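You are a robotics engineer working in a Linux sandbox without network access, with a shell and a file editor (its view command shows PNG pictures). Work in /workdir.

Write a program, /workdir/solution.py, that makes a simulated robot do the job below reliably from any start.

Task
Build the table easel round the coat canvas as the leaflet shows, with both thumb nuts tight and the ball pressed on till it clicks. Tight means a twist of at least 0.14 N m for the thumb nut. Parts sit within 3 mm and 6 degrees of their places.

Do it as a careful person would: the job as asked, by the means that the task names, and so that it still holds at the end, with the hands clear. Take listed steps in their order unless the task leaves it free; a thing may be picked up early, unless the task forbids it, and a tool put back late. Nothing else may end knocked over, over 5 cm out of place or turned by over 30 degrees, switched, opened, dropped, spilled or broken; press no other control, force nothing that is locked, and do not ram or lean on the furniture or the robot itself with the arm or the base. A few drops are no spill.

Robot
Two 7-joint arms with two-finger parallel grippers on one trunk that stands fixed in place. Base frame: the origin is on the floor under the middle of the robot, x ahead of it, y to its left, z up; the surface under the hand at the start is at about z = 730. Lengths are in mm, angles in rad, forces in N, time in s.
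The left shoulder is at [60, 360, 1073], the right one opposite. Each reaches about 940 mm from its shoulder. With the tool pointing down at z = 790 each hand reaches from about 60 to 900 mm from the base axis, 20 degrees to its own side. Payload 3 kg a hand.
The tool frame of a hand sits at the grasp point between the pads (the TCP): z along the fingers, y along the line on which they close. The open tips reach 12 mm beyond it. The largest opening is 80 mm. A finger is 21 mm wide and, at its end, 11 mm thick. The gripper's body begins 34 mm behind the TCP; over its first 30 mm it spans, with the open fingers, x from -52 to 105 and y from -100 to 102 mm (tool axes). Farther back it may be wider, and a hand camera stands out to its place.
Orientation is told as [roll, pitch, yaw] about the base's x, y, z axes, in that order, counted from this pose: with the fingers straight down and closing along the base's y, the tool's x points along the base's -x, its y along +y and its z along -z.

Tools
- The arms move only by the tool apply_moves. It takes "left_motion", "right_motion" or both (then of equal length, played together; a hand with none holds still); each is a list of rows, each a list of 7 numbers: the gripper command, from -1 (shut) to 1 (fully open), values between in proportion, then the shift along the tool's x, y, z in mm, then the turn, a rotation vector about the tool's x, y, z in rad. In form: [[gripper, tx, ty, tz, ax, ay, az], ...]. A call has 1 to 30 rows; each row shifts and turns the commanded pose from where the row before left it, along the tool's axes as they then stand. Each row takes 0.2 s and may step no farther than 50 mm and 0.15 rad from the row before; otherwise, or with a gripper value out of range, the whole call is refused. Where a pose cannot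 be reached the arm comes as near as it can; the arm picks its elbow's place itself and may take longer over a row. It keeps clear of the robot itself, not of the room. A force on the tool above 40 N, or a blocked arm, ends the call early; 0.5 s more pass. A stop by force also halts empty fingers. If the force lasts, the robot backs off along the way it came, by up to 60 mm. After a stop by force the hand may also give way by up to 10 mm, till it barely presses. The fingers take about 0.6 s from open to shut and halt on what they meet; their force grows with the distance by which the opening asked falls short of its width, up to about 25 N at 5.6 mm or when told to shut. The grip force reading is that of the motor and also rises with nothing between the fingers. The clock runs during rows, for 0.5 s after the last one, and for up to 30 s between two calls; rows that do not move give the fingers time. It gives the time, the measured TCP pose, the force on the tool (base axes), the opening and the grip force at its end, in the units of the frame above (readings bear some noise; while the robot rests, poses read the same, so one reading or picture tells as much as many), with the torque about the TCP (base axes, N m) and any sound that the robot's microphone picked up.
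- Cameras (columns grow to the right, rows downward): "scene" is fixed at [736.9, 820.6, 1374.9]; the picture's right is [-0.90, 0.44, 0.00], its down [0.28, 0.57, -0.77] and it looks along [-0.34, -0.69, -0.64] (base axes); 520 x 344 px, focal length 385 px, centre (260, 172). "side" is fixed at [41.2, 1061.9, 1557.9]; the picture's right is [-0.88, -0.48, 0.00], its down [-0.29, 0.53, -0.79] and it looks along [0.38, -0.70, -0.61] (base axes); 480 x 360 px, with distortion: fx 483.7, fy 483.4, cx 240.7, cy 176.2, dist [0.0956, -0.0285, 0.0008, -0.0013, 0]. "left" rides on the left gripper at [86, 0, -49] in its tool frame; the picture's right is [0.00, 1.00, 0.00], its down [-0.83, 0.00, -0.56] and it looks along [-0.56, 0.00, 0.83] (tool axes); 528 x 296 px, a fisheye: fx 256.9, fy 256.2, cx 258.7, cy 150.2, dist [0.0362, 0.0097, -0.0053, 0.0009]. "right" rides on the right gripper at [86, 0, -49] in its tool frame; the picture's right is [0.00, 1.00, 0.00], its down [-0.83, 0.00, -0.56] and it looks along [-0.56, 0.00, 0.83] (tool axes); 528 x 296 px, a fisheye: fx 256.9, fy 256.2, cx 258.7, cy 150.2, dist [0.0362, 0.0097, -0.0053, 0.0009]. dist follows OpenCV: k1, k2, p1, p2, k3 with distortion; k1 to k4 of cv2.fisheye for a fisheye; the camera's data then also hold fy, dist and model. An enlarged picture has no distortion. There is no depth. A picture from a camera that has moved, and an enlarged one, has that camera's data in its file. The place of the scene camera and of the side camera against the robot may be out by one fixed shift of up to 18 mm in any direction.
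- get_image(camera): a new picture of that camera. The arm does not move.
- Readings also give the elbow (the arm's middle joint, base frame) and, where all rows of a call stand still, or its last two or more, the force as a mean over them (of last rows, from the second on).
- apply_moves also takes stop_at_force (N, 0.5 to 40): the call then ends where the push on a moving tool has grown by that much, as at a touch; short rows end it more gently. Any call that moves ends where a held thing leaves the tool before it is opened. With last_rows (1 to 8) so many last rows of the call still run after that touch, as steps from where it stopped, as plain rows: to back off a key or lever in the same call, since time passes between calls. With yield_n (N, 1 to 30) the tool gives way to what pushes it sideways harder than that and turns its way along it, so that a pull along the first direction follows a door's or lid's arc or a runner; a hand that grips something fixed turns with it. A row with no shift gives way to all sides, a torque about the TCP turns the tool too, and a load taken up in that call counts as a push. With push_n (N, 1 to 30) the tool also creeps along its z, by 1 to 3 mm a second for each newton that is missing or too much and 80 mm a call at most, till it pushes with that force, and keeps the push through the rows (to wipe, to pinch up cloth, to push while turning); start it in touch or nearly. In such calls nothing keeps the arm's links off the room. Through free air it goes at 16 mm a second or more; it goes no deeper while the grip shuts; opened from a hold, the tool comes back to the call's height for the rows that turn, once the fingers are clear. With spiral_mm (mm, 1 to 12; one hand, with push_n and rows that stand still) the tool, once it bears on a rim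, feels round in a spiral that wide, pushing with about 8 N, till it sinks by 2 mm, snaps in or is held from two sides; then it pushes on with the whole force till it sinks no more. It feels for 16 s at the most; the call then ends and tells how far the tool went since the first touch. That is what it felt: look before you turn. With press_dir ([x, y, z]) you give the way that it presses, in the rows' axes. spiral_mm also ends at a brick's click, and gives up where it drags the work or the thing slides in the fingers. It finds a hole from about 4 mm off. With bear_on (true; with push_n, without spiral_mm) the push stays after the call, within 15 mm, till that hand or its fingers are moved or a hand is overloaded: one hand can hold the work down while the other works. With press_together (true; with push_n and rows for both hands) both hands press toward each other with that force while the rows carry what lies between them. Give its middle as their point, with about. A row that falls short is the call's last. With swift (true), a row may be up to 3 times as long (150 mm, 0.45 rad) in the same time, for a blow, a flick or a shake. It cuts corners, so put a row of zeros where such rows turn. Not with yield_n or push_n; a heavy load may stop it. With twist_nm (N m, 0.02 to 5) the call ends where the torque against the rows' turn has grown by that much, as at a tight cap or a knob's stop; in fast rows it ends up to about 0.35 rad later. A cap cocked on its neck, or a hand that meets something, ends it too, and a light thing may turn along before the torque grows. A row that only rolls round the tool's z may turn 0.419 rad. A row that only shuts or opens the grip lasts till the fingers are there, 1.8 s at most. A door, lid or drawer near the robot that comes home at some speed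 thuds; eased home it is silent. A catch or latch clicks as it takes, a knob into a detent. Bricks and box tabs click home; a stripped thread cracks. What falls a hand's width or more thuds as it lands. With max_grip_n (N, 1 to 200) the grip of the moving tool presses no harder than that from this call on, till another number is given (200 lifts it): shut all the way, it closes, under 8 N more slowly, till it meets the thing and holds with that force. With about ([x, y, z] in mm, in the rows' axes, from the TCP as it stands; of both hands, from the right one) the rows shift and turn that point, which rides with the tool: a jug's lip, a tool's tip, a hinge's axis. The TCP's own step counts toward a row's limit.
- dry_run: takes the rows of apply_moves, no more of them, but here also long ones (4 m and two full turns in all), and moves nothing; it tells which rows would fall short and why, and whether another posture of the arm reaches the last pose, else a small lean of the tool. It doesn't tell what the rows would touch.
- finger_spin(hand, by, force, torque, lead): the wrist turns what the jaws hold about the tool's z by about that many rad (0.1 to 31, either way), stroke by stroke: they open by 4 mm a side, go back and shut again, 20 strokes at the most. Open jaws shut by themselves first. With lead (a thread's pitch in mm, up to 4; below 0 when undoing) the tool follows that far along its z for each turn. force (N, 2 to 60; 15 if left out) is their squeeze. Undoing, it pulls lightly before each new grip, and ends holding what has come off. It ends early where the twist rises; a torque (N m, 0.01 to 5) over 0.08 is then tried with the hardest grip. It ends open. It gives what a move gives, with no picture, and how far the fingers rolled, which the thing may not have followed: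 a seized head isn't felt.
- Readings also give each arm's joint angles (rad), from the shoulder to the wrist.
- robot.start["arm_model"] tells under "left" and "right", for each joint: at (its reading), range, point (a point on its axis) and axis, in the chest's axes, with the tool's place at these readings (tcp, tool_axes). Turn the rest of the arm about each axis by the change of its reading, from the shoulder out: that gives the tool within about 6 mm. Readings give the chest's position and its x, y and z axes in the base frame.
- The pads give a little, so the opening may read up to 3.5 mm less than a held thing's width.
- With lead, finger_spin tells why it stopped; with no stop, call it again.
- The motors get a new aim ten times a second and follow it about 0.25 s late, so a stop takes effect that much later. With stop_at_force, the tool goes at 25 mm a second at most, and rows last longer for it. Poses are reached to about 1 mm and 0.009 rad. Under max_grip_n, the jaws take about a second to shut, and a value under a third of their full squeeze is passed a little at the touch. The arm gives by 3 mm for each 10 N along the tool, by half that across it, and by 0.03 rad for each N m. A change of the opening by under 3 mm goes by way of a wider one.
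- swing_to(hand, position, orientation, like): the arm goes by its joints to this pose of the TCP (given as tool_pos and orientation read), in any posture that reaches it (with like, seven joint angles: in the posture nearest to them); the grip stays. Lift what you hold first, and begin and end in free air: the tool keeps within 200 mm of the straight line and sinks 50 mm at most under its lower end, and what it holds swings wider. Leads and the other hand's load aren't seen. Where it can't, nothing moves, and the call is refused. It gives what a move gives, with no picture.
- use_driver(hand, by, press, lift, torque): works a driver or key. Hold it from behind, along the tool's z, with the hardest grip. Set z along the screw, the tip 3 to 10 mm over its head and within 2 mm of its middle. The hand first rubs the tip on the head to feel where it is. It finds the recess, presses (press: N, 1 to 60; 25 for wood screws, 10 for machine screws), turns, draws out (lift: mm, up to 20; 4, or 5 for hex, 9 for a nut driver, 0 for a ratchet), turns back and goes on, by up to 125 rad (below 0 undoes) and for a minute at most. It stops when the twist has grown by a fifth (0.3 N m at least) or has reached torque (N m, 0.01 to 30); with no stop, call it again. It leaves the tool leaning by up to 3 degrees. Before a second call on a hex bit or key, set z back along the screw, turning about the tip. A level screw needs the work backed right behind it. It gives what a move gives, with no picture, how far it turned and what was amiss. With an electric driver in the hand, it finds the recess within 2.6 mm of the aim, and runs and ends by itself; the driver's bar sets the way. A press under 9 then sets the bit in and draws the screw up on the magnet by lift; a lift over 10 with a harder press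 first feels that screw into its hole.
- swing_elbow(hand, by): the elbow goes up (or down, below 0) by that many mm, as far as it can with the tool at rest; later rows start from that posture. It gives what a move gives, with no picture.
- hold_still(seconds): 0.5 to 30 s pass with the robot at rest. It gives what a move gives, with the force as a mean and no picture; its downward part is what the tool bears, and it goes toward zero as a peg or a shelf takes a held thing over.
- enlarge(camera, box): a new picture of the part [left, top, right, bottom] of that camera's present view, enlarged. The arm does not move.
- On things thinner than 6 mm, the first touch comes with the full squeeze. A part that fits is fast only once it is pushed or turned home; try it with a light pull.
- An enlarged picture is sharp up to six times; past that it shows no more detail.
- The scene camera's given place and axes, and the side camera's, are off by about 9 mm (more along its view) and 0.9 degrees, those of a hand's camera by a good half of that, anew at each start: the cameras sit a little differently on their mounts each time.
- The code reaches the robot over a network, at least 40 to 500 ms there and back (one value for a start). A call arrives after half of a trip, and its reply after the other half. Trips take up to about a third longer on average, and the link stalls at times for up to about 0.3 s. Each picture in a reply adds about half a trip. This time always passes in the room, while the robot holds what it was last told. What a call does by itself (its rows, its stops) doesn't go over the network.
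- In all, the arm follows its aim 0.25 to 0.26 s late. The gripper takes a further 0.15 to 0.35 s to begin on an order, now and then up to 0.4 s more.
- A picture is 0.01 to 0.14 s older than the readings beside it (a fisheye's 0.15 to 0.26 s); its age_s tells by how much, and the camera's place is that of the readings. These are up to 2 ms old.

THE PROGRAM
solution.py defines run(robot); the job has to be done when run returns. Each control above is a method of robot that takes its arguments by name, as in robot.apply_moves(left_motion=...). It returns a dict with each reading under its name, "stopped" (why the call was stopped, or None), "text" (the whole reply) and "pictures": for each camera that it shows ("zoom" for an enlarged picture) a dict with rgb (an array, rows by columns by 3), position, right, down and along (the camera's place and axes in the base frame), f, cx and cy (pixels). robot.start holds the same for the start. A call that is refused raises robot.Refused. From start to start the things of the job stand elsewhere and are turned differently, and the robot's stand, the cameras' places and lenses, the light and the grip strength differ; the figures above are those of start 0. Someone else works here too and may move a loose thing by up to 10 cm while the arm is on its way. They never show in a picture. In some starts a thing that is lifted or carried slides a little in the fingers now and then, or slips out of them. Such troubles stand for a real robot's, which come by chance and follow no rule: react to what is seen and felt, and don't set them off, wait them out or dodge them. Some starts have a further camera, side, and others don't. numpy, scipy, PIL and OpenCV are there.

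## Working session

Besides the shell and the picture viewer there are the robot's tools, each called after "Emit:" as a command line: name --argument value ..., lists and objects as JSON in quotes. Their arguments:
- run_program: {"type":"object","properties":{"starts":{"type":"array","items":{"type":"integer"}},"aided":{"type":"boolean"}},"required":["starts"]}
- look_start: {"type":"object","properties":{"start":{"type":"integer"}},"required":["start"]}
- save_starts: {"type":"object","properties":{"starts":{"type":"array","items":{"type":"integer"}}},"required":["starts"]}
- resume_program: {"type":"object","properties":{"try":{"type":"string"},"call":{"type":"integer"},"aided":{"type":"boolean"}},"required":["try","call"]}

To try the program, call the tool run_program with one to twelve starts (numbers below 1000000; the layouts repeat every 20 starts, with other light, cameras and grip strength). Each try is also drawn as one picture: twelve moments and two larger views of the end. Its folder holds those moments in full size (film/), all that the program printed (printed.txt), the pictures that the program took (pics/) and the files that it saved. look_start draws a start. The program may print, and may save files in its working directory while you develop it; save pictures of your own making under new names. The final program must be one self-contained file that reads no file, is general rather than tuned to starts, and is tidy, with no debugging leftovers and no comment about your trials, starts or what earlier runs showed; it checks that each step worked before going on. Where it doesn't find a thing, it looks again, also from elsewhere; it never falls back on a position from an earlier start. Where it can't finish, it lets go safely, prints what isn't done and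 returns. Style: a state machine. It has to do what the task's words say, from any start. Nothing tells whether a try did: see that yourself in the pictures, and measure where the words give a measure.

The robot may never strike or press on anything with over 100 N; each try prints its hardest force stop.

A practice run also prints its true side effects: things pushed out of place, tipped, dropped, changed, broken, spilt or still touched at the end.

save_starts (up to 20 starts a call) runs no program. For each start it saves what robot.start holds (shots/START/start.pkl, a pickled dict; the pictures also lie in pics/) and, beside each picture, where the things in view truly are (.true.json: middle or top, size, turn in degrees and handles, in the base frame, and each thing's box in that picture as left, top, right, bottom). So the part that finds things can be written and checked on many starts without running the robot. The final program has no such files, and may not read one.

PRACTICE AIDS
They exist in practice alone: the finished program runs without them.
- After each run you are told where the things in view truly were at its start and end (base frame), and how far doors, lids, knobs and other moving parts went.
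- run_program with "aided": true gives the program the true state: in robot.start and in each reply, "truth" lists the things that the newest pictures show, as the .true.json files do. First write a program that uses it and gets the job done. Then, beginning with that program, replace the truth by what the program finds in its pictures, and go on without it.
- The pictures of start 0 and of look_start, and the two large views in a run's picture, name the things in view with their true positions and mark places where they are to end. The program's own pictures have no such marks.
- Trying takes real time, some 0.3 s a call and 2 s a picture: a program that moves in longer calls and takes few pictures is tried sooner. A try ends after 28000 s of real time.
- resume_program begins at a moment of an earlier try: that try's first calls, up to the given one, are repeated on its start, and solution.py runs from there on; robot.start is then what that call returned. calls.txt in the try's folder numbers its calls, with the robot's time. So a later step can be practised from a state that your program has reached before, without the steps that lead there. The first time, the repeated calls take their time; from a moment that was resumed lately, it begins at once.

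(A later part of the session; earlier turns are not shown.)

```bash
cd /workdir; cat src/k_builder.py
```

```text
# ---------------------------------------------------------------------------
# The state machine
# ---------------------------------------------------------------------------

State = enum.Enum('State', 'SURVEY FORESEE NEXT_STEP FIND PICK CARRY HAND_OVER PUT_DOWN ALIGN INSERT CONFIRM '
                           'SCREW VERIFY PUSH RECOVER REVIEW FINISH GIVE_UP DONE')
AT_EASEL = (State.INSERT, State.CONFIRM, State.SCREW, State.PUSH)
PATIENCE = 12              # how often one step may come back to the same state
FAULTS = (Trouble, ArithmeticError, LookupError, ValueError, cv2.error)      # the last ones: a fit came to nothing


class Builder:
    """Builds the easel step by step. Each state is a method that gives the next state."""

    def __init__(self, robot):
        self.rig, self.world = Rig(robot), World()
        self.scout, self.easel = Scout(self.rig, self.world), None
        self.state, self.failed = State.SURVEY, None
        self.visits = Counter()            # of each state, in the present step
        self.step = self.part = self.arm = None
        self.views = None                  # of the part where it lies
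        self.option = None                 # the planned use of a grip
        self.errands = []                  # parts that are only to be set aside, the last one first
        self.set_aside = []                # in the present step
        self.fastened = False              # the nut has been felt to be tight, or the ball heard to click
        self.misses = 0                    # looks in a row that did not show the part in its place
        self.doubted = None                # the name of a step done that is to be checked again
        self.doubts = Counter()            # how often each has been

    def run(self):
        while self.state is not State.DONE:
            checkpoint(self)  # dev
            self.visits[self.state] += 1
            try:
                self.state = getattr(self, self.state.name.lower())()
            except FAULTS as trouble:
                print(f'{self.state.name}: {trouble}')
                note('TROUBLE', trouble if isinstance(trouble, Trouble) else traceback.format_exc())  # dev
                if self.state is not State.RECOVER:
                    self.failed = self.state
                if self.option and self.state not in (State.FIND, State.VERIFY, State.RECOVER):
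                    self.option.arm.snags.append(self.option.tool)
                self.state = State.RECOVER
            if self.visits[self.state] >= PATIENCE:
                self.state = State.GIVE_UP

    # ----- measuring the present step's part against its place -----

    def place(self, offset=(0, 0, 0)):
        return self.easel.place(self.step, offset)

    def shortfall(self):
        return self.easel.shortfall(self.step, self.part)

    def watch(self, points, ahead=()):
        """Pictures of some points, from the working hand and from the free one at several places.

        They are chosen to tell best where things are across the part's way in. The free hand ends
        well clear of the poses ahead of the working one.
        """
        watcher, middle = self.rig.other(self.arm), points.mean(0)
        size = 2 * np.linalg.norm(points - middle, axis=1).max() + 60
        axis = self.place()[:3, :3] @ unit(self.step.way[0])
        views = [self.arm.picture(middle, size)]

        def dislike(directions):
            sights = [unit(view.eye - middle) * (1 if i else 0.6) for i, view in enumerate(views)]
            known = 1.05 * np.eye(3) + sum(s @ s * np.eye(3) - np.outer(s, s) for s in sights)
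            spread = np.linalg.inv(known - directions[:, :, None] * directions[:, None])
            return (2.5 * np.log(np.trace(spread, axis1=1, axis2=2) - spread @ axis @ axis)
                    + sum(2.0 * (directions @ sight > 0.97) for sight in sights[1:]))

        for distance, clear_of in ((170, ()), (170, ()), (250, ahead))[:3 if ahead else 2]:
            if go_and_see(self.world, watcher, points, max(distance, size), dislike, [self.part], clear_of,
                          (54, 41, 29, 17)):
                views.append(watcher.picture(middle, size))
            elif clear_of:
                park(self.world, watcher)
        return views

    def glance(self):
        """A picture of the part from each hand as it stands."""
        return [arm.picture(self.part.centre, 2 * self.part.shape.radius + 60) for arm in self.rig.arms]

    def with_box(self, views):
        """The views and a wider one, after they have been used to follow the box."""
        views = [*views, self.rig.other(self.arm).picture(self.easel.box.centre, 280)]
        self.easel.follow_box(views)
        return views

    def play(self):
        """The certainty of the held part's pose: it can slide between the pads and turn about their line."""
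        tilt = 0.02 if self.part.kind in ROUND else 0.003
        return certainty((4, 0.2, 4, tilt, 0.02 if self.part.kind == 'ball' else 0.07, tilt), self.part, self.arm.pose)

    def measure_grasp(self, views):
        """See how the part lies in the fingers."""
        arm, part, others = self.arm, self.part, self.world.screens(self.part)
        starts = [part.pose, *scan(part.shape, part.pose, slides(arm.pose, Y, 21, 0.3), views, others)]
        if part.kind == 'ball':
            starts = [turn_ball(pose, views) for pose in starts]
        pose, share = best_fit(part.shape, starts, views, others, self.play(), 0.06)
        note('in hand', p6(inv(arm.pose) @ pose @ arm.grasp), share)  # dev
        part.pose, arm.grasp = pose, inv(pose) @ arm.pose

    def measure_held(self, views):
        """Renew the poses of the held part and of the easel from the same pictures."""
        arm, part = self.arm, self.part
        self.measure_grasp(views)
        self.easel.measure(self.with_box(views), [Tie(part, None, part.pose, self.play())])
        note('joint', p6(inv(arm.pose) @ part.pose @ arm.grasp), 'supports', [p6(inv(self.easel.box.pose @ PLACES[name]) @ self.easel.parts[name].pose) for name in self.step.on])  # dev
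        snap(self.state.name, views, [(t.shape, t.pose) for t in (part, *self.easel.parts.values())], self.world.screens())  # dev
        arm.grasp = inv(part.pose) @ arm.pose

    def locate(self, views):
        """Look for the loose part along its way in; tells whether it is there."""
        part, step, views = self.part, self.step, self.with_box(views)
        others, axis = self.world.screens(part), unit(step.way[0])
        short, entry = max(self.easel.miss(step, part)[0], 0), min(np.linalg.norm(step.way[0]), 20)
        shorts = sorted(np.arange(0, max(short, entry) + 6, 5), key=lambda distance: abs(distance - short))
        starts = [self.place(distance * axis) for distance in shorts]
        play = FITS[step.kind].play + np.r_[0.7 + 3 * np.abs(axis), 0, 0, 0]
        last, part.pose = part.pose, starts[0]
        part.pose = best_fit(part.shape, starts, views, others, certainty(play, part, starts[0]), 0.02)[0]
        self.easel.measure(views, self.easel.ties(step, part, slack=3))
        share, count = agreement(part.shape, part.pose, views, others, 0.7)
        note('locate', p6(inv(self.place()) @ part.pose), share, count)  # dev
        snap(self.state.name, views, [(t.shape, t.pose) for t in (part, *self.easel.parts.values())], self.world.screens())  # dev
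        if share < 0.55 or count < 30:
            part.pose = last
            return False
        return True

    def doubt(self, views, least):
        """Take note of a built part that the views do not bear out; tells whether there is one."""
        self.doubted = next((name for name in self.easel.doubtful(views, least) if self.doubts[name] < 2), None)
        return bool(self.doubted)

    # ----- states -----

    def survey(self):
        self.world.things, self.world.mat = [], None
        self.scout.survey()
        note('world', p6(self.world.mat.pose), p6(self.scout.box.pose), self.scout.missing(), [p6(a.camera.offset) for a in self.rig.arms])  # dev
        self.easel = Easel(self.world, self.scout.box)
        return State.FORESEE

    def foresee(self):
        """Parts that the growing easel would shut in are to be set aside first."""
        self.errands = [part for part in self.world.loose() if self.easel.shuts_in(self.rig, part)]
        note('errands', [(t.kind, t.centre) for t in self.errands])  # dev
        return State.NEXT_STEP

    def next_step(self):
        self.visits.clear()
        self.fastened, self.option, self.set_aside = False, None, []
        for arm in self.rig.arms:
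            arm.snags = []
        if self.doubted:
            self.step, self.part, self.fastened = NAMED[self.doubted], self.easel.parts[self.doubted], True
            self.doubts[self.doubted] += 1
            self.doubted = None
            return State.VERIFY
        self.step = next((step for step in STEPS if step.name not in self.easel.parts), None)
        return State.FIND if self.step else State.REVIEW

    def berth(self, world):
        return None if self.errands else self.easel.berth(world, self.rig, self.step, self.part)

    def plan_from_table(self, world):
        takes = plan_takes(world, self.rig, self.part, rough=bool(self.errands))
        return plan_route(world, self.rig, self.part, takes, self.berth(world))

    def find(self):
        """Look at the part, and choose a grip from which it can go on; what is in the way is set aside first."""
        wanted = self.errands[-1] if self.errands else Thing(self.step.kind, self.place())
        part, self.views = self.scout.find(wanted.kind, wanted.centre)
        self.part = part
        route, snagged = self.plan_from_table(self.world), self.visits[State.PICK] > 1 + self.visits[State.CARRY]
        if route.cost > 7 or snagged:
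            points = [outline_points(part)]
            if not self.errands:
                points += [apply(self.place(offset), part.shape.vertices) for offset in offsets_in(self.step)]
            movable = [thing for thing in self.world.loose() if thing not in (part, *self.errands, *self.set_aside)]
            thing = hindrance(self.world, np.vstack(points), movable, route.cost + 3 * snagged, self.plan_from_table)
            note('hindrance', route.cost, thing and thing.kind)  # dev
            if thing:
                self.errands.append(thing)
                return State.FIND
        if not route.by:
            if self.errands:
                return self.end_errand()
            if part in self.set_aside:
                self.set_aside = []
                raise Trouble(f'the {self.step.name} cannot be gripped where it lies')
            self.errands.append(part)
            return State.FIND
        self.option = route.option.before
        note('part', p6(self.part.pose), 'plan', route.by, self.option.arm.side, self.option.cost, route.option.cost, 'grip', p6(self.option.grip.pose), 'z', self.option.tool[:3, 2], self.option.opening)  # dev
        return State.PICK

    def end_errand(self):
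        self.set_aside += [self.part, self.errands.pop()]
        self.visits = Counter({State.RECOVER: self.visits[State.RECOVER]})
        return State.NEXT_STEP if self.doubted else State.FIND

    def pick(self):
        """Take a last look at the part from above it, and take it up."""
        take, part = self.option, self.part
        arm = self.arm = self.scout.take_turn(take.arm)
        arm.set_opening(take.opening)
        travel(self.world, arm, take.tool @ frame(-STROKE * Z), take.posture)
        view, others = arm.picture(part.centre, 2 * part.shape.radius + 30), self.world.screens(part)
        pose = fit(part.shape, part.pose, [*self.views, view], (2, 1.5, 1, 0.7), (2, 2, 1, 0.003, 0.003, 0.03), others)
        share, count = agreement(part.shape, pose, [view], others, 1.0)
        note('last look', p6(inv(part.pose) @ pose), share, count)  # dev
        snap('pick', [*self.views, view], [(part.shape, pose)], others)  # dev
        if count > 15 and share < 0.45:
            raise Trouble(f'the {part.kind} is no longer where it was')
        grasp(arm, part, pose @ inv(part.pose) @ take.tool, take.grip)
        arm.move(shifted(arm.aim, 15 * Z), shifted(arm.aim, 60 * Z))
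        return State.CARRY

    def hold(self):
        """The present grip, as an option to go on from."""
        return Option(0, self.arm, Grip(self.arm.grasp, max(self.arm.width, self.arm.opening - 2), 0, margin=0.2))

    def carry(self):
        """Take the part to where it waits at the easel, or else see to a change of the grip."""
        arm, berth = self.arm, self.berth(self.world)
        route = plan_route(self.world, self.rig, self.part, [self.hold()], berth)
        if not route.by:
            self.option = plan_drop(self.world, self.rig, self.part, self.hold())
            note('drop', p6(self.option.tool))  # dev
            return State.PUT_DOWN
        self.option = route.option
        note('route', route.by, route.option.cost, 'z', route.option.tool[:3, 2], 'x', route.option.tool[:3, 0], route.option.opening, route.option.stop)  # dev
        if route.by != 'direct':
            return State.HAND_OVER if route.by == 'hand_over' else State.PUT_DOWN
        arm.grasp = inv(berth.way[0]) @ self.option.tool
        goal = berth.way[-1] @ arm.grasp
        if gap(arm.pose, goal)[0] > 20 or not try_travel(self.world, arm, goal, arm.q):
            travel(self.world, self.scout.take_turn(arm), goal, self.option.posture)
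        return State.ALIGN

    def hand_over(self):
        giver, taker, part, passing = self.arm, self.option.arm, self.part, self.option
        self.scout.take_turn(giver)
        places = list(itertools.islice(meetings(self.world, giver, passing), 12))
        if not places:
            raise Trouble('the hands find no place to meet')
        if not any(try_travel(self.world, giver, pose) for pose in places):
            travel(self.world, giver, places[0])
        taker.set_opening(passing.opening)
        planned = giver.grasp
        self.measure_grasp(self.watch(outline_points(part)))
        if (np.array(gap(inv(planned), inv(giver.grasp))) > (2.5, 0.08)).any():
            return State.CARRY
        moved = (giver.pose @ inv(giver.grasp) - giver.pose @ inv(planned))[:3, 3]
        tool = giver.pose @ passing.tool
        tool = tool @ frame((moved @ tool[:3, 1]) * Y)
        travel(self.world, taker, tool @ frame(-STROKE * Z))
        hold = inv(giver.pose @ inv(planned)) @ giver.pose @ passing.tool
        grasp(taker, part, tool, passing.grip._replace(pose=hold))
        self.arm = taker
        release(self.world, giver, giver.width + PASSING_SPARE)
        park(self.world, giver)
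        return State.CARRY

    def put_down(self):
        arm, put = self.scout.take_turn(self.arm), self.option
        travel(self.world, arm, shifted(put.tool, 60 * Z), put.posture)
        if not (arm.feel(shifted(put.tool, 8 * Z), 3) or arm.feel(shifted(put.tool, -8 * Z), 3, pace=1.2)):
            raise Trouble('the table was not felt')
        note('put', p6(inv(put.tool) @ arm.pose))  # dev
        release(self.world, arm, put.opening)
        return self.end_errand() if self.errands else State.FIND

    def align(self):
        """Measure how the part lies in the fingers and against its place."""
        arm, part, step = self.arm, self.part, self.step
        ahead = [self.place(offset) @ arm.grasp for offset in offsets_in(step)[::2]]
        ahead += [arm.pose, ahead[0] @ frame(-STROKE * Z)]
        entry = apply(self.place(step.way[-1]), part.shape.vertices[::1 + len(part.shape.vertices) // 40])
        planned, views = arm.grasp, self.watch(np.vstack([outline_points(part), entry]), ahead)
        self.measure_held(views)
        if agreement(part.shape, part.pose, views, self.world.screens(part), 0.7)[0] < 0.5:
            raise Trouble(f'the {step.name} is not seen to lie squarely in the fingers')
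        if self.doubt(views, 0.4):
            self.errands.append(part)
            return State.CARRY
        return State.CARRY if (np.array(gap(planned, arm.grasp)) > (4, 0.08)).any() else State.INSERT

    def insert(self):
        """Bring the part to the mouth of its hole, find the way in with a light touch, and push it home."""
        step = self.step
        insertion = Insertion(self.arm, self.easel, step, self.visits[State.INSERT])
        self.rig.clicked = False
        insertion.enter()
        if step.kind in ('nut', 'ball'):
            insertion.press()
        else:
            insertion.drive(FITS[step.kind].let_go[self.option.stop] or -4.0)
        self.fastened = step.kind == 'ball' and self.rig.clicked
        note('clicked', self.rig.clicked)  # dev
        return State.CONFIRM

    def confirm(self):
        """Let go only when the part is seen, or the ball heard, to have gone in."""
        step, arm, views = self.step, self.arm, self.glance()
        if not self.locate(views):
            self.measure_held(views)
        depth, aside = self.easel.miss(step, self.part, TIPS.get(step.kind, np.zeros(3)))
        note('confirm', p6(inv(self.place()) @ self.part.pose), 'slid', p6(inv(arm.pose) @ self.part.pose @ arm.grasp))  # dev
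        arm.grasp = inv(self.part.pose) @ arm.pose
        gone_in = -6 < depth < max(np.linalg.norm(step.way[0]) - 2.5, 3) and np.linalg.norm(aside) < 3.5
        if not (gone_in or self.fastened):
            raise Trouble(f'the {step.name} did not go in')
        release(self.world, arm, self.option.opening)
        return State.SCREW if step.kind == 'nut' else State.VERIFY

    def screw(self):
        """Turn the nut down its stud till it is tight. One that has bound on the way is first turned back."""
        stroke, self.option = plan_stroke(self.world, self.rig, self.part, self.place())
        note('stroke plan', self.option.arm.side, self.option.cost, len(stroke), stroke[0][:3, 2], stroke[-1][:3, 2], self.option.posture)  # dev
        arm = self.arm = self.scout.take_turn(self.option.arm)
        arm.set_opening(self.option.opening)
        travel(self.world, arm, stroke[0] @ frame(-STROKE * Z), self.option.posture)
        come_up(arm, stroke[0])
        if self.fastened:
            unscrew(arm, stroke, 1.5)
        self.fastened = screw_down(arm, stroke, max(self.shortfall(), 0) + 1.5 * self.fastened)
        back_out(self.world, arm)
        arm.set_opening(60, max_grip_n=FULL_GRIP)
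        return State.VERIFY

    def verify(self):
        """See that the part is there, and how far in."""
        part, kind = self.part, self.step.kind
        points = np.vstack([outline_points(part), apply(self.place() @ inv(part.pose), outline_points(part))])
        watching = gap(self.rig.other(self.arm).pose, rest_pose(self.rig.other(self.arm)))[0] > 10
        if not (watching and self.locate(self.glance())) and not self.locate(self.watch(points)):
            return self.not_there()
        self.misses = 0
        again = State.SCREW if kind == 'nut' else State.PUSH
        if self.shortfall() > (1.5 if self.visits[again] < 2 else 2.5):
            return again
        if kind in ('nut', 'ball') and not self.fastened and self.visits[again] < 3:
            return again
        part.built_in, self.easel.parts[self.step.name] = True, part
        return State.NEXT_STEP

    def not_there(self):
        """The part is not seen in its place: look with the other hand, and then for where it has gone."""
        self.misses += 1
        if self.misses < 2:
            self.arm = self.rig.other(self.arm)
            return State.VERIFY
        print(f'The {self.step.name} is not in its place.')
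        self.misses, self.fastened = 0, False
        self.easel.parts.pop(self.step.name, None)
        if self.easel.carries_others(self.step.name):
            return State.GIVE_UP
        self.scout.look_for(self.part)
        return State.FIND

    def push(self):
        """Press the part home with the fingertips. A canvas that is in the clamp's way is tipped back first."""
        easel, step, part = self.easel, self.step, self.part
        if step.kind == 'clamp' and easel.shortfall(NAMED['canvas'], easel.parts['canvas']) > 1.5:
            step, part = NAMED['canvas'], easel.parts['canvas']
        axis, out = -push_direction(step.kind), easel.shortfall(step, part) + 12
        way = [easel.place(step, short * axis) for short in np.linspace(0, out, int(out / 18) + 2)]
        options = Berth(self.world, self.rig, part, way, (0,)).extend(fresh_options(self.rig.arms, pokes(step.kind)))
        if not options:
            raise Trouble(f'the fingers cannot get at the {step.name}')
        option = self.option = options[0]
        arm, hold = self.scout.take_turn(option.arm), inv(way[0]) @ option.tool
        self.arm, start = arm, way[-1] @ hold
        note('reach', arm.side, option.cost, p6(hold), option.tool[:3, 2])  # dev
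        arm.set_opening(0)
        travel(self.world, arm, start @ frame(-30 * Z), option.posture)
        arm.move(start)
        force = min(FITS[step.kind].push * min(1 + 0.3 * (self.visits[State.PUSH] - 1), 2), 37)
        self.rig.clicked = False
        arm.feel(easel.place(step, (-14 if step.kind == 'ball' else -3) * axis) @ hold, force, pace=1.0)
        self.fastened |= self.rig.clicked
        note('pushed', p6(inv(easel.place(step)) @ arm.pose @ inv(hold)), arm.force, self.fastened)  # dev
        arm.move(start)
        back_out(self.world, arm)
        arm.set_opening(60)
        return State.VERIFY

    def draw_out(self):
        """Straighten the held part, and take it out the way it came."""
        step, arm, axis = self.step, self.arm, unit(self.step.way[0])
        offsets = offsets_in(step)
        near = np.argmin([gap(self.place(offset), self.part.pose)[0] for offset in offsets])
        offsets = offsets[near + 1:] or offsets[-1:]
        if len(step.on) > 1:
            self.measure_grasp(self.glance())
            depth = max(self.easel.miss(step, self.part, y * Y)[0] for y in SIDE_Y.values())
            offsets = [depth * axis, *(offset for offset in offsets if offset @ axis > depth)]
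        arm.move(*[self.place(offset) @ arm.grasp for offset in offsets], pace=2.5)

    def recover(self):
        """Get the hands clear, and take the step up again from where it stands."""
        world, part = self.world, self.part
        for arm in self.rig.arms:
            if not arm.held:
                get_clear(world, arm)
        if self.failed in (State.SURVEY, State.FORESEE, State.REVIEW, State.FINISH):
            return self.failed
        holder = next((arm for arm in self.rig.arms if arm.held), None)
        if holder:
            self.arm = holder
            if self.failed is State.INSERT and part.kind == 'clamp':     # drawing it off might lift the mast as well
                return State.CONFIRM
            if self.failed in AT_EASEL:
                self.draw_out()
            elif world.lift(part.shape, part.pose) < 30:
                holder.move(shifted(holder.aim, 50 * Z))
        if self.easel.lost:
            self.easel.move_to(self.scout.find_box())
        if holder:
            return State.CARRY
        if self.failed in (*AT_EASEL, State.VERIFY):
            return State.VERIFY
        if part in world.loose() and world.lift(part.shape, part.pose) > 14:
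            self.scout.look_for(part)
        elif self.failed is State.PICK and self.visits[State.PICK] % 3 == 2:
            self.scout.take_stock()
        return State.FIND

    def review(self):
        """Look the finished easel over from several sides."""
        views = [view for arm in self.rig.arms[::-1] for view in self.scout.views_from(
            arm, [(azimuth * arm.outward[1], 30, 330) for azimuth in (15, 85)], self.easel.parts.values(), 340)]
        if not views:
            raise Trouble('the easel cannot be seen')
        self.easel.follow_box(views)
        self.easel.measure(views)
        snap('review', views, [(t.shape, t.pose) for t in self.easel.parts.values()], self.world.screens())  # dev
        note('final', *[f'{step.name}: {p6(inv(self.easel.place(step)) @ self.easel.parts[step.name].pose)}' for step in STEPS])  # dev
        return State.NEXT_STEP if self.doubt(views, 0.55) else State.FINISH

    def finish(self):
        """Take the hands away."""
        for arm in self.rig.arms:
            park(self.world, arm)
        print('The easel is built.')
        return State.DONE

    def give_up(self):
        """Put down what is held, take the hands away, and tell what is not done."""
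        for arm in self.rig.arms:
            with contextlib.suppress(*FAULTS):
                if arm.held:
                    self.arm = arm
                    self.option = plan_drop(self.world, self.rig, arm.held, self.hold())
                    self.put_down()
            with contextlib.suppress(*FAULTS):
                if arm.held:
                    arm.feel(shifted(arm.aim, -500 * Z), 3)
                    release(self.world, arm, arm.width + 10)
                get_clear(self.world, arm)
                park(self.world, arm)
        done = set(self.easel.parts) - {self.step and self.step.name} if self.easel else ()
        print('Not done:', ', '.join(step.name for step in STEPS if step.name not in done) or 'the last check')
        return State.DONE


def run(robot):
    cv2.setNumThreads(1)
    Builder(robot).run()
```

```bash
cd /workdir; cat src/f_search.py
```

```text
# ---------------------------------------------------------------------------
# Finding things: by colour and outline first, then by their edges
# ---------------------------------------------------------------------------

MATERIAL = {'box': 'walnut', 'upright': 'beech', 'ledge': 'beech', 'rail': 'beech', 'mast': 'beech',
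            'drawer': 'beech', 'clamp': 'walnut', 'ball': 'walnut', 'peg': 'brass', 'nut': 'brass',
            'pot': 'blue', 'brush': 'red'}
# Hue range (degrees in the plane of log red/green and log green/blue) and least saturation.
HUES = {'beech': (28, 78, 0.09), 'walnut': (2, 52, 0.10), 'brass': (60, 135, 0.17), 'blue': (195, 275, 0.13),
        'red': (-25, 60, 0.15)}
MAT_TINT = np.array([-0.30, 0.03, -0.78])      # the mat against the table: two hues and brightness
# The directions, in its own axes, that may point up when a part lies about.
RESTS = {'box': [Z], 'upright': [Y], 'ledge': [Z, -Z, X, -X], 'rail': [Z, -Z, X], 'mast': [X, Y],
         'drawer': [Z, -Z, Y, -Y], 'clamp': [Z - 0.14 * X, 0.15 * X - Z, X, -X, Y, -Y],
         'ball': [Z, -Z, X, X + Z, X - Z], 'peg': [Z, -Z, X], 'nut': [Z, -Z, X, X + Z],
         'pot': [Z, -Z, X, 2 * Z + X], 'brush': [Z]}
ROUND = {'peg': Z, 'nut': Z, 'ball': Z, 'pot': Z, 'brush': Y}


def ramp(values, low, high):
    return np.clip((values - low) / (high - low), 0, 1)


def tints(view):
    log = np.log(cv2.GaussianBlur(view.rgb.astype(np.float32), (0, 0), 0.8) + 6)
    return np.dstack([log[..., 0] - log[..., 1], log[..., 1] - log[..., 2], log.mean(2)])


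def pixel_grid(view, step=1):
    return np.dstack(np.meshgrid(*[np.arange(0, n, step) for n in view.size])).astype(float)


def paint(view, mask, shape, pose, corner=(0, 0)):
    """Mark a shape's outline in a mask whose first pixel is the view's pixel `corner`."""
    for vertices in shape.solids:
        world = apply(pose, vertices)
        if ((world - view.eye) @ view.pose[:3, 2] > 2).any():
            pixels = np.clip(view.project(world) - corner, -2e4, 2e4)
            cv2.fillConvexPoly(mask, cv2.convexHull(np.round(8 * pixels).astype(np.int32)), 1, shift=3)
    return mask


class Colours:
    """How much each pixel of a view looks like each material, where it may show a loose part."""

    def __init__(self, world, view, known):
        self.view = view
        ground = view.at_height(pixel_grid(view, 4), world.mat.pose[2, 3] - MAT_THICKNESS)
        table = world.on_table(ground) & ((ground - view.eye) @ view.pose[:3, 2] > 0)
        self.free = cv2.resize(table.astype(np.uint8), tuple(view.size), interpolation=cv2.INTER_NEAREST)
        for shape, pose in (*view.screens, *known):
            self.set_aside(shape, pose)
        tint = tints(view)
        on_mat = world.floor(ground) > ground[..., 2] + 1
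        whites = (tint[::4, ::4] - on_mat[..., None] * MAT_TINT)[self.free[::4, ::4] > 0]
        white = np.median(whites, 0) if len(whites) > 50 else np.array([0.15, 0.12, 5.1])
        for width in (0.15, 0.08, 0.05, 0.05):
            weight = np.exp(-0.5 * (((whites - white) / (width, width, 0.5)) ** 2).sum(1))
            white = (weight @ whites + 1e-3 * white) / (weight.sum() + 1e-3)
        tint -= white
        hue, depth = np.arctan2(tint[..., 1], tint[..., 0]) / DEG, np.hypot(tint[..., 0], tint[..., 1])
        self.like = {}                     # from 0 to 255
        for material, (low, high, least) in HUES.items():
            off = np.abs(hue - (low + high) / 2)
            likely = ramp(np.minimum(off, np.abs(360 - off)) - (high - low) / 2, 6, -6) * ramp(depth / least, 0.6, 1.4)
            if material == 'walnut':
                likely *= ramp(tint[..., 2], 0.0, -0.25)
            self.like[material] = (255 * likely).astype(np.uint8)

    def set_aside(self, shape, pose):
        taken = paint(self.view, np.zeros_like(self.free), shape, pose)
        self.free &= 1 - cv2.dilate(taken, np.ones((5, 5), np.uint8))

    def cover(self, kind, pose):
        """Area and colour share (mm^2) within a part's outline, and in a band round it."""
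        view, shape = self.view, SHAPES[kind]
        scale = view.scale(apply(pose, shape.centre))
        band, pixels = int(max(3, 4 * scale)), view.project(apply(pose, shape.vertices))
        low = np.clip(pixels.min(0) - band - 2, 0, view.size).astype(int)
        high = np.clip(pixels.max(0) + band + 3, 0, view.size).astype(int)
        if (high <= low).any():
            return np.zeros(4)
        window = np.s_[low[1]:high[1], low[0]:high[0]]
        free, likely = self.free[window] > 0, self.like[MATERIAL[kind]][window] / 255
        if kind in ('drawer', 'box'):
            likely = np.maximum(likely, self.like['brass'][window] / 255)
        outside = 1 - paint(view, np.zeros(free.shape, np.uint8), shape, pose, low)
        away = cv2.distanceTransform(outside, cv2.DIST_L2, 3)
        inside, round_it = free & (away == 0), free & (away > 1.1) & (away <= band + 1)
        return np.array([inside.sum(), likely[inside].sum(), round_it.sum(), likely[round_it].sum()]) / scale ** 2


def colour_match(kind, pose, colours):
    """Near 1 where the part's colour fills its outline and ends there."""
    area, filled, band, spilt = sum(c.cover(kind, pose) for c in colours)
    return filled / (area + 30) - spilt / (band + 30)


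def plan_view(colours, material, points):
    """How much the material shows at a sheet of points, over all views."""
    total, weights = 0, 0.05
    for c in colours:
        pixels = c.view.project_sheet(points)
        steep = unit(c.view.eye - points[::4, ::4])[..., 2].astype(np.float32)
        weight = sample(c.free, pixels) * c.view.contains(pixels) * cv2.resize(steep ** 4, points.shape[1::-1])
        total, weights = total + weight * sample(c.like[material], pixels) / 255, weights + weight
    return (total / weights).astype(np.float32)


def grid_step(kind):
    return 4.0 if SHAPES[kind].radius > 45 else 2.5


@functools.lru_cache(maxsize=None)
def footprints(kind):
    """For each way a part can lie: its pose over its middle, that middle's height, and a template."""
    shape, step, found = SHAPES[kind], grid_step(kind), []
    middle = shape.cloud.mean(0)
    half = int((shape.radius + 14) / step)
    lifts = (0, 8) if kind in ('upright', 'mast', 'brush') else (0,)      # these may lie on rests
    for rest, (up, lift) in enumerate(itertools.product(RESTS[kind], lifts)):
        upright = kind in ROUND and abs(unit(up) @ ROUND[kind]) > 0.99
        for yaw in np.linspace(0, 2 * np.pi, 1 if upright else 36 if shape.radius > 45 else 12, endpoint=False):
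            pose = frame(R=rot(yaw * Z) @ swing(up, Z)) @ frame(-middle)
            mask = np.zeros((2 * half + 1,) * 2, np.uint8)
            for vertices in shape.solids:
                corners = np.round(8 * (apply(pose, vertices)[:, 1::-1] / step + half)).astype(np.int32)
                cv2.fillConvexPoly(mask, cv2.convexHull(corners), 1, shift=3)
            band = cv2.dilate(mask, np.ones((3, 3), np.uint8), iterations=int(8 / step)) - mask
            template = (mask / mask.sum() - band / band.sum()).astype(np.float32)
            found.append((rest, pose, lift - apply(pose, shape.vertices)[:, 2].min(), template))
    return found


def guesses(world, kind, colours, middle, half, places):
    """Likely poses of a part within a rectangle, in lists that share one place."""
    axes = [np.arange(m - h, m + h, grid_step(kind)) for m, h in zip(middle, half)]
    ground = np.dstack([*np.meshgrid(*axes, indexing='ij'), np.zeros((len(axes[0]), len(axes[1])))])
    ground[..., 2] = cv2.dilate(world.floor(ground), np.ones((5, 5), np.uint8))
    sheets, peaks = {}, []
    for rest, pose, height, template in footprints(kind):
        lift = 4 * round(height / 4)
        if lift not in sheets:
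            sheets[lift] = plan_view(colours, MATERIAL[kind], ground + lift * Z)
        scores = cv2.matchTemplate(np.pad(sheets[lift], len(template) // 2), template, cv2.TM_CCORR)
        for _ in range(places):
            i, j = np.unravel_index(scores.argmax(), scores.shape)
            peaks.append((scores[i, j], rest, shifted(pose, ground[i, j] + height * Z)))
            scores[max(i - 7, 0):i + 8, max(j - 7, 0):j + 8] = -1
    found, shape = [], SHAPES[kind]
    for score, rest, pose in sorted(peaks, key=lambda peak: -peak[0]):
        here = apply(pose, shape.centre)
        place = next((p for p in found if np.linalg.norm((p[0] - here)[:2]) < max(18, 0.4 * shape.radius)), None)
        if not place and len(found) < places and score > 0.25:
            found.append((here, score, [(rest, pose)]))
        elif place and score > 0.65 * place[1]:
            alike = [other for r, other in place[2] if r == rest]
            if len(alike) < 4 and all(gap(other, pose)[1] > 1.0 for other in alike):
                place[2].append((rest, pose))
    return [[pose for _, pose in poses] for _, _, poses in found]


def best_views(views, point, count):
    """The views that show a point largest."""
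    seen = [view for view in views if view.contains(view.project(point), 10) and not view.hidden(point[None])[0]]
    return sorted(seen, key=lambda view: -view.scale(point))[:count]


def turn_ball(pose, views):
    """The ball turned about its middle till its hole is where the views show a dark spot in a ring, if they do."""
    middle, count = apply(pose, BALL_MIDDLE * Z), 2000
    heights, spins, round_it = np.linspace(-1, 1, count), 2.39996 * np.arange(count), np.arange(8) * np.pi / 4
    outs = np.column_stack([np.sqrt(1 - heights ** 2) * np.cos(spins), np.sqrt(1 - heights ** 2) * np.sin(spins), heights])
    across = unit(np.cross(outs, (0.6, 0.8, 0.01)))
    ring = np.cos(round_it)[:, None] * across[:, None] + np.sin(round_it)[:, None] * np.cross(outs, across)[:, None]
    mouths, scores = middle + BALL_MIDDLE * outs, np.zeros(count)
    for view in views:
        hole, collar = (sample(tints(view)[..., 2], view.project(mouths[:, None] + r * ring)) for r in (2.2, 5.6))
        seen = (outs @ unit(view.eye - middle) > 0.35) & view.contains(view.project(mouths)) & ~view.hidden(mouths + outs)
        scores += seen * (collar.min(1) - hole.max(1))
    note('hole', scores.max(), outs[scores.argmax()])  # dev
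    if scores.max() < 0.5:
        return pose
    return nudge(pose, middle, np.r_[0, 0, 0, rotvec(swing(-pose[:3, 2], outs[scores.argmax()]))])


def lookalikes(kind, pose, views):
    """The pose, and others in which the part would show much the same outline."""
    shape = SHAPES[kind]
    if kind == 'ball':
        return [pose, turn_ball(pose, views)]
    middle = frame(np.median(shape.cloud, 0) if kind == 'drawer' else shape.cloud.mean(0))
    turns = [np.pi * X] if kind in ROUND else [np.pi * X, np.pi * Y, np.pi * Z]
    turns += [np.pi / 2 * Z, -np.pi / 2 * Z] * (kind in ('clamp', 'upright'))
    poses = [pose] + [pose @ middle @ turn(vector) @ inv(middle) for vector in turns]
    length = np.eye(3)[np.ptp(shape.vertices, axis=0).argmax()]
    return poses + [pose @ frame(d * length) for d in (-6, 6) if shape.radius > 45]


def identify(world, kind, poses, colours, others):
    """Fit each guess of how a part lies; gives the best one's score and pose."""
    shape = SHAPES[kind]
    views = best_views([c.view for c in colours], apply(poses[0], shape.centre), 4)
    others = [(s, T) for s, T in others
              if any(screened(view.eye, apply(poses[0], shape.vertices), [(s, T)]).any() for view in views)]

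    def rating(pose):
        share, count = agreement(shape, pose, views, others)
        lift = world.lift(shape, pose)
        return share + colour_match(kind, pose, colours) - 0.05 * max(-lift - 2, lift - 10, 0), share * count

    def ranked(poses, reaches):
        poses = [fit(shape, pose, views, reaches, (6, 6, 5, 0.2, 0.2, 0.25), others) for pose in poses]
        scores, supports = np.array([rating(pose) for pose in poses]).T
        return [(scores[i] / 2, poses[i]) for i in np.argsort(-scores - 0.6 * supports / (supports.max() + 1))]

    poses = [pose for _, pose in ranked(poses, (6, 4, 3, 2, 1.5))]
    poses = [pose for _, pose in ranked(lookalikes(kind, poses[0], views) + poses[1:3], (3, 2, 1.5, 1))]
    return ranked(poses[:2], (1.5, 1, 0.7, 0.7))[0]


def find_parts(world, kinds, views, known, middle, half, hint=None):
    """Look for parts of the listed kinds within a rectangle; gives (kind, pose) of those found.

    known lists the solids that are accounted for; hint is a thing as it was last seen.
    Large parts are settled first.
    """
    known, found = list(known), []
    colours = [Colours(world, view, known) for view in views]
    for group in (('box',), ('drawer', 'ledge'), ('rail', 'upright'), ('mast', 'clamp', 'pot'),
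                  ('brush',), ('nut', 'peg', 'ball')):
        wanted, rated = [kind for kind in kinds if kind in group], []
        for kind in set(wanted):
            places = 1 + sum(MATERIAL[other] == MATERIAL[kind] for other in wanted)
            starts = guesses(world, kind, colours, middle, half, places)
            if hint and hint.kind == kind:
                starts = [[hint.pose, *poses] for poses in starts[:1]] + starts[1:] or [[hint.pose]]
            for poses in starts:
                rated.append((*identify(world, kind, poses, colours, known), kind))
        for score, pose, kind in sorted(rated, key=lambda entry: -entry[0]):
            if kind in wanted and score > 0.5 and colour_match(kind, pose, colours) > 0.35:
                wanted.remove(kind)
                found.append((kind, pose))
                known.append((SHAPES[kind], pose))
                for c in colours:
                    c.set_aside(SHAPES[kind], pose)
    return found


def lay_flat(world, kind, pose, views, others):
    """The nearest pose in which a part lies squarely on the table, if the pictures allow it; else its own."""
    shape, up = SHAPES[kind], pose[2, :3]
    rests = [*unit(RESTS[kind]), *np.eye(3), *-np.eye(3)]
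    if kind in ROUND:
        rests = [ROUND[kind], -ROUND[kind], unit(up * (1 - ROUND[kind]))]
    rest = max(rests, key=lambda rest: rest @ up)
    if rest @ up < (0.85 if kind == 'ball' else 0.97):
        return pose
    flat = nudge(pose, apply(pose, shape.centre), np.r_[0, 0, 0, rotvec(swing(pose[:3, :3] @ rest, Z))])
    lift = world.lift(shape, flat)
    flat = fit(shape, shifted(flat, -lift * (lift < 4) * Z), views, (1.5, 1, 0.7),
               (3, 3, 0.2 if lift < 4 else 2, 0.001, 0.001, 0.1), others)
    shares = [agreement(shape, T, views, others, 0.8)[0] for T in (flat, pose)]
    note('lay flat', kind, np.degrees(np.arccos(min(rest @ up, 1))), lift, tuple(shares))  # dev
    return flat if shares[0] > shares[1] - 0.04 else pose


def find_mat(views):
    """The pose of the one large green rectangle on the table, or None."""
    step = 6.0
    axes = np.arange(0, 1300, step), np.arange(-900, 900, step)
    ground = np.dstack([*np.meshgrid(*axes, indexing='ij'), np.full((len(axes[0]), len(axes[1])), TABLE_HEIGHT)])
    total, weights = 0, 0.01
    for view in views:
        pixels = view.project_sheet(ground)
        free = np.zeros(view.rgb.shape[:2], np.uint8)
        for shape, pose in view.screens:
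            paint(view, free, shape, pose)
        weight = view.contains(pixels) * (1.0 - sample(free, pixels))
        tint = sample(tints(view), pixels)
        tint -= np.median(tint[weight > 0], 0)
        total, weights = total + weight * ramp(tint[..., 0], -0.12, -0.24) * (tint[..., 2] < 0), weights + weight
    green, best = (total / weights).astype(np.float32), (0.3, None)
    square = np.dstack(np.meshgrid(*[np.arange(-72, 73) * step] * 2, indexing='ij'))
    for yaw in np.arange(-88, 90, 2) * DEG:
        out = (np.abs(square @ rot(yaw * Z)[:2, :2]) - MAT_HALF).max(2)
        inner, outer = (out < 0) & (out > -25), (out > 0) & (out < 25)
        scores = cv2.filter2D(green, -1, (inner / inner.sum() - outer / outer.sum()).astype(np.float32))
        if scores.max() > best[0]:
            place = ground[np.unravel_index(scores.argmax(), scores.shape)]
            best = scores.max(), frame(place + MAT_THICKNESS * Z, rot(yaw * Z))
    return best[1]


def face_points(x, *patches):
    """Points on an upright face, for patches given as (y values, z values)."""
    return np.array([(x, y, z) for ys, zs in patches for y in ys for z in zs], float)


# The dark and the blank places of the two printed things.
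PRINTS = {
    'leaflet': (apply(PAGE, face_points(0, ((-148, -120, -92), (30, 55, 78)), ((142, 160, 178), (220,)),
                                        ((22, 40, 55), (32,)), ((40,), (55, 70)), ((-80,), (147,)))),
                apply(PAGE, face_points(0, ((-170, -70), (30, 55, 78)), ((142, 160, 178), (197, 250)),
                                        ((0, 80), (32, 70)), ((-108, -52), (147,))))),
    'canvas': (face_points(-8, ((-16, 0, 16), (25, 45, 62)), ((-9, 9), (92, 104))),
               face_points(-8, ((-43, 43), (25, 50, 75, 130)), ((-28, 28), (135,))))}


def find_print(kind, views, around, reach, others=()):
    """The pose of a printed thing that stands within reach (x, y, yaw) of a pose, and its edges' score."""
    dark, blank = PRINTS[kind]
    signs = np.r_[np.full(len(dark), -1 / len(dark)), np.full(len(blank), 1 / len(blank))]
    shifts = np.array(list(itertools.product(*[np.arange(-r, r + 1, 6.0) for r in reach[:2]], [0])))
    lights = [cv2.GaussianBlur(tints(view)[..., 2], (0, 0), 2.0) for view in views]
    rated = []
    for yaw in np.arange(-reach[2], reach[2] + 1, 3) * DEG:
        points = apply(around, shifts[:, None] + np.vstack([dark, blank]) @ rot(yaw * Z).T)
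        scores = 0
        for view, light in zip(views, lights):
            pixels = view.project_sheet(points)
            seen, values = view.contains(pixels), sample(light, pixels)
            mean = (values * seen).sum(1, keepdims=True) / (seen.sum(1, keepdims=True) + 1e-6)
            scores = scores + (np.clip(values - mean, -0.4, 0.4) * seen) @ signs
        rated.append((scores.max(), around @ frame(shifts[scores.argmax()], rot(yaw * Z))))
    shape, fitted = SHAPES[kind], []
    poses = [pose for _, pose in sorted(rated, key=lambda entry: -entry[0])[:3]]
    tries = [(pose, (8, 6, 4, 3, 2, 1.5, 1)) for pose in poses]
    tries += [(pose, (3, 2, 1.5, 1)) for pose in scan(shape, poses[0], slides(poses[0], Z, 18, 0.25), views, others)]
    for pose, reaches in tries:
        pose = fit(shape, pose, views, reaches, (10, 10, 0.3, 0.002, 0.002, 0.1), others)
        fitted.append((agreement(shape, pose, views, others, 1.0)[0], pose))
    return max(fitted, key=lambda entry: entry[0])


def find_canvas(views, expected, least, others=()):
    """The pose of the canvas standing at or round the expected one, if that share of its edges is seen; or None."""
    share, pose = max((find_print('canvas', views, expected, reach, others) for reach in ((6, 6, 0), (126, 126, 45))),
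                      key=lambda entry: entry[0])
    return pose if share > least else None
```

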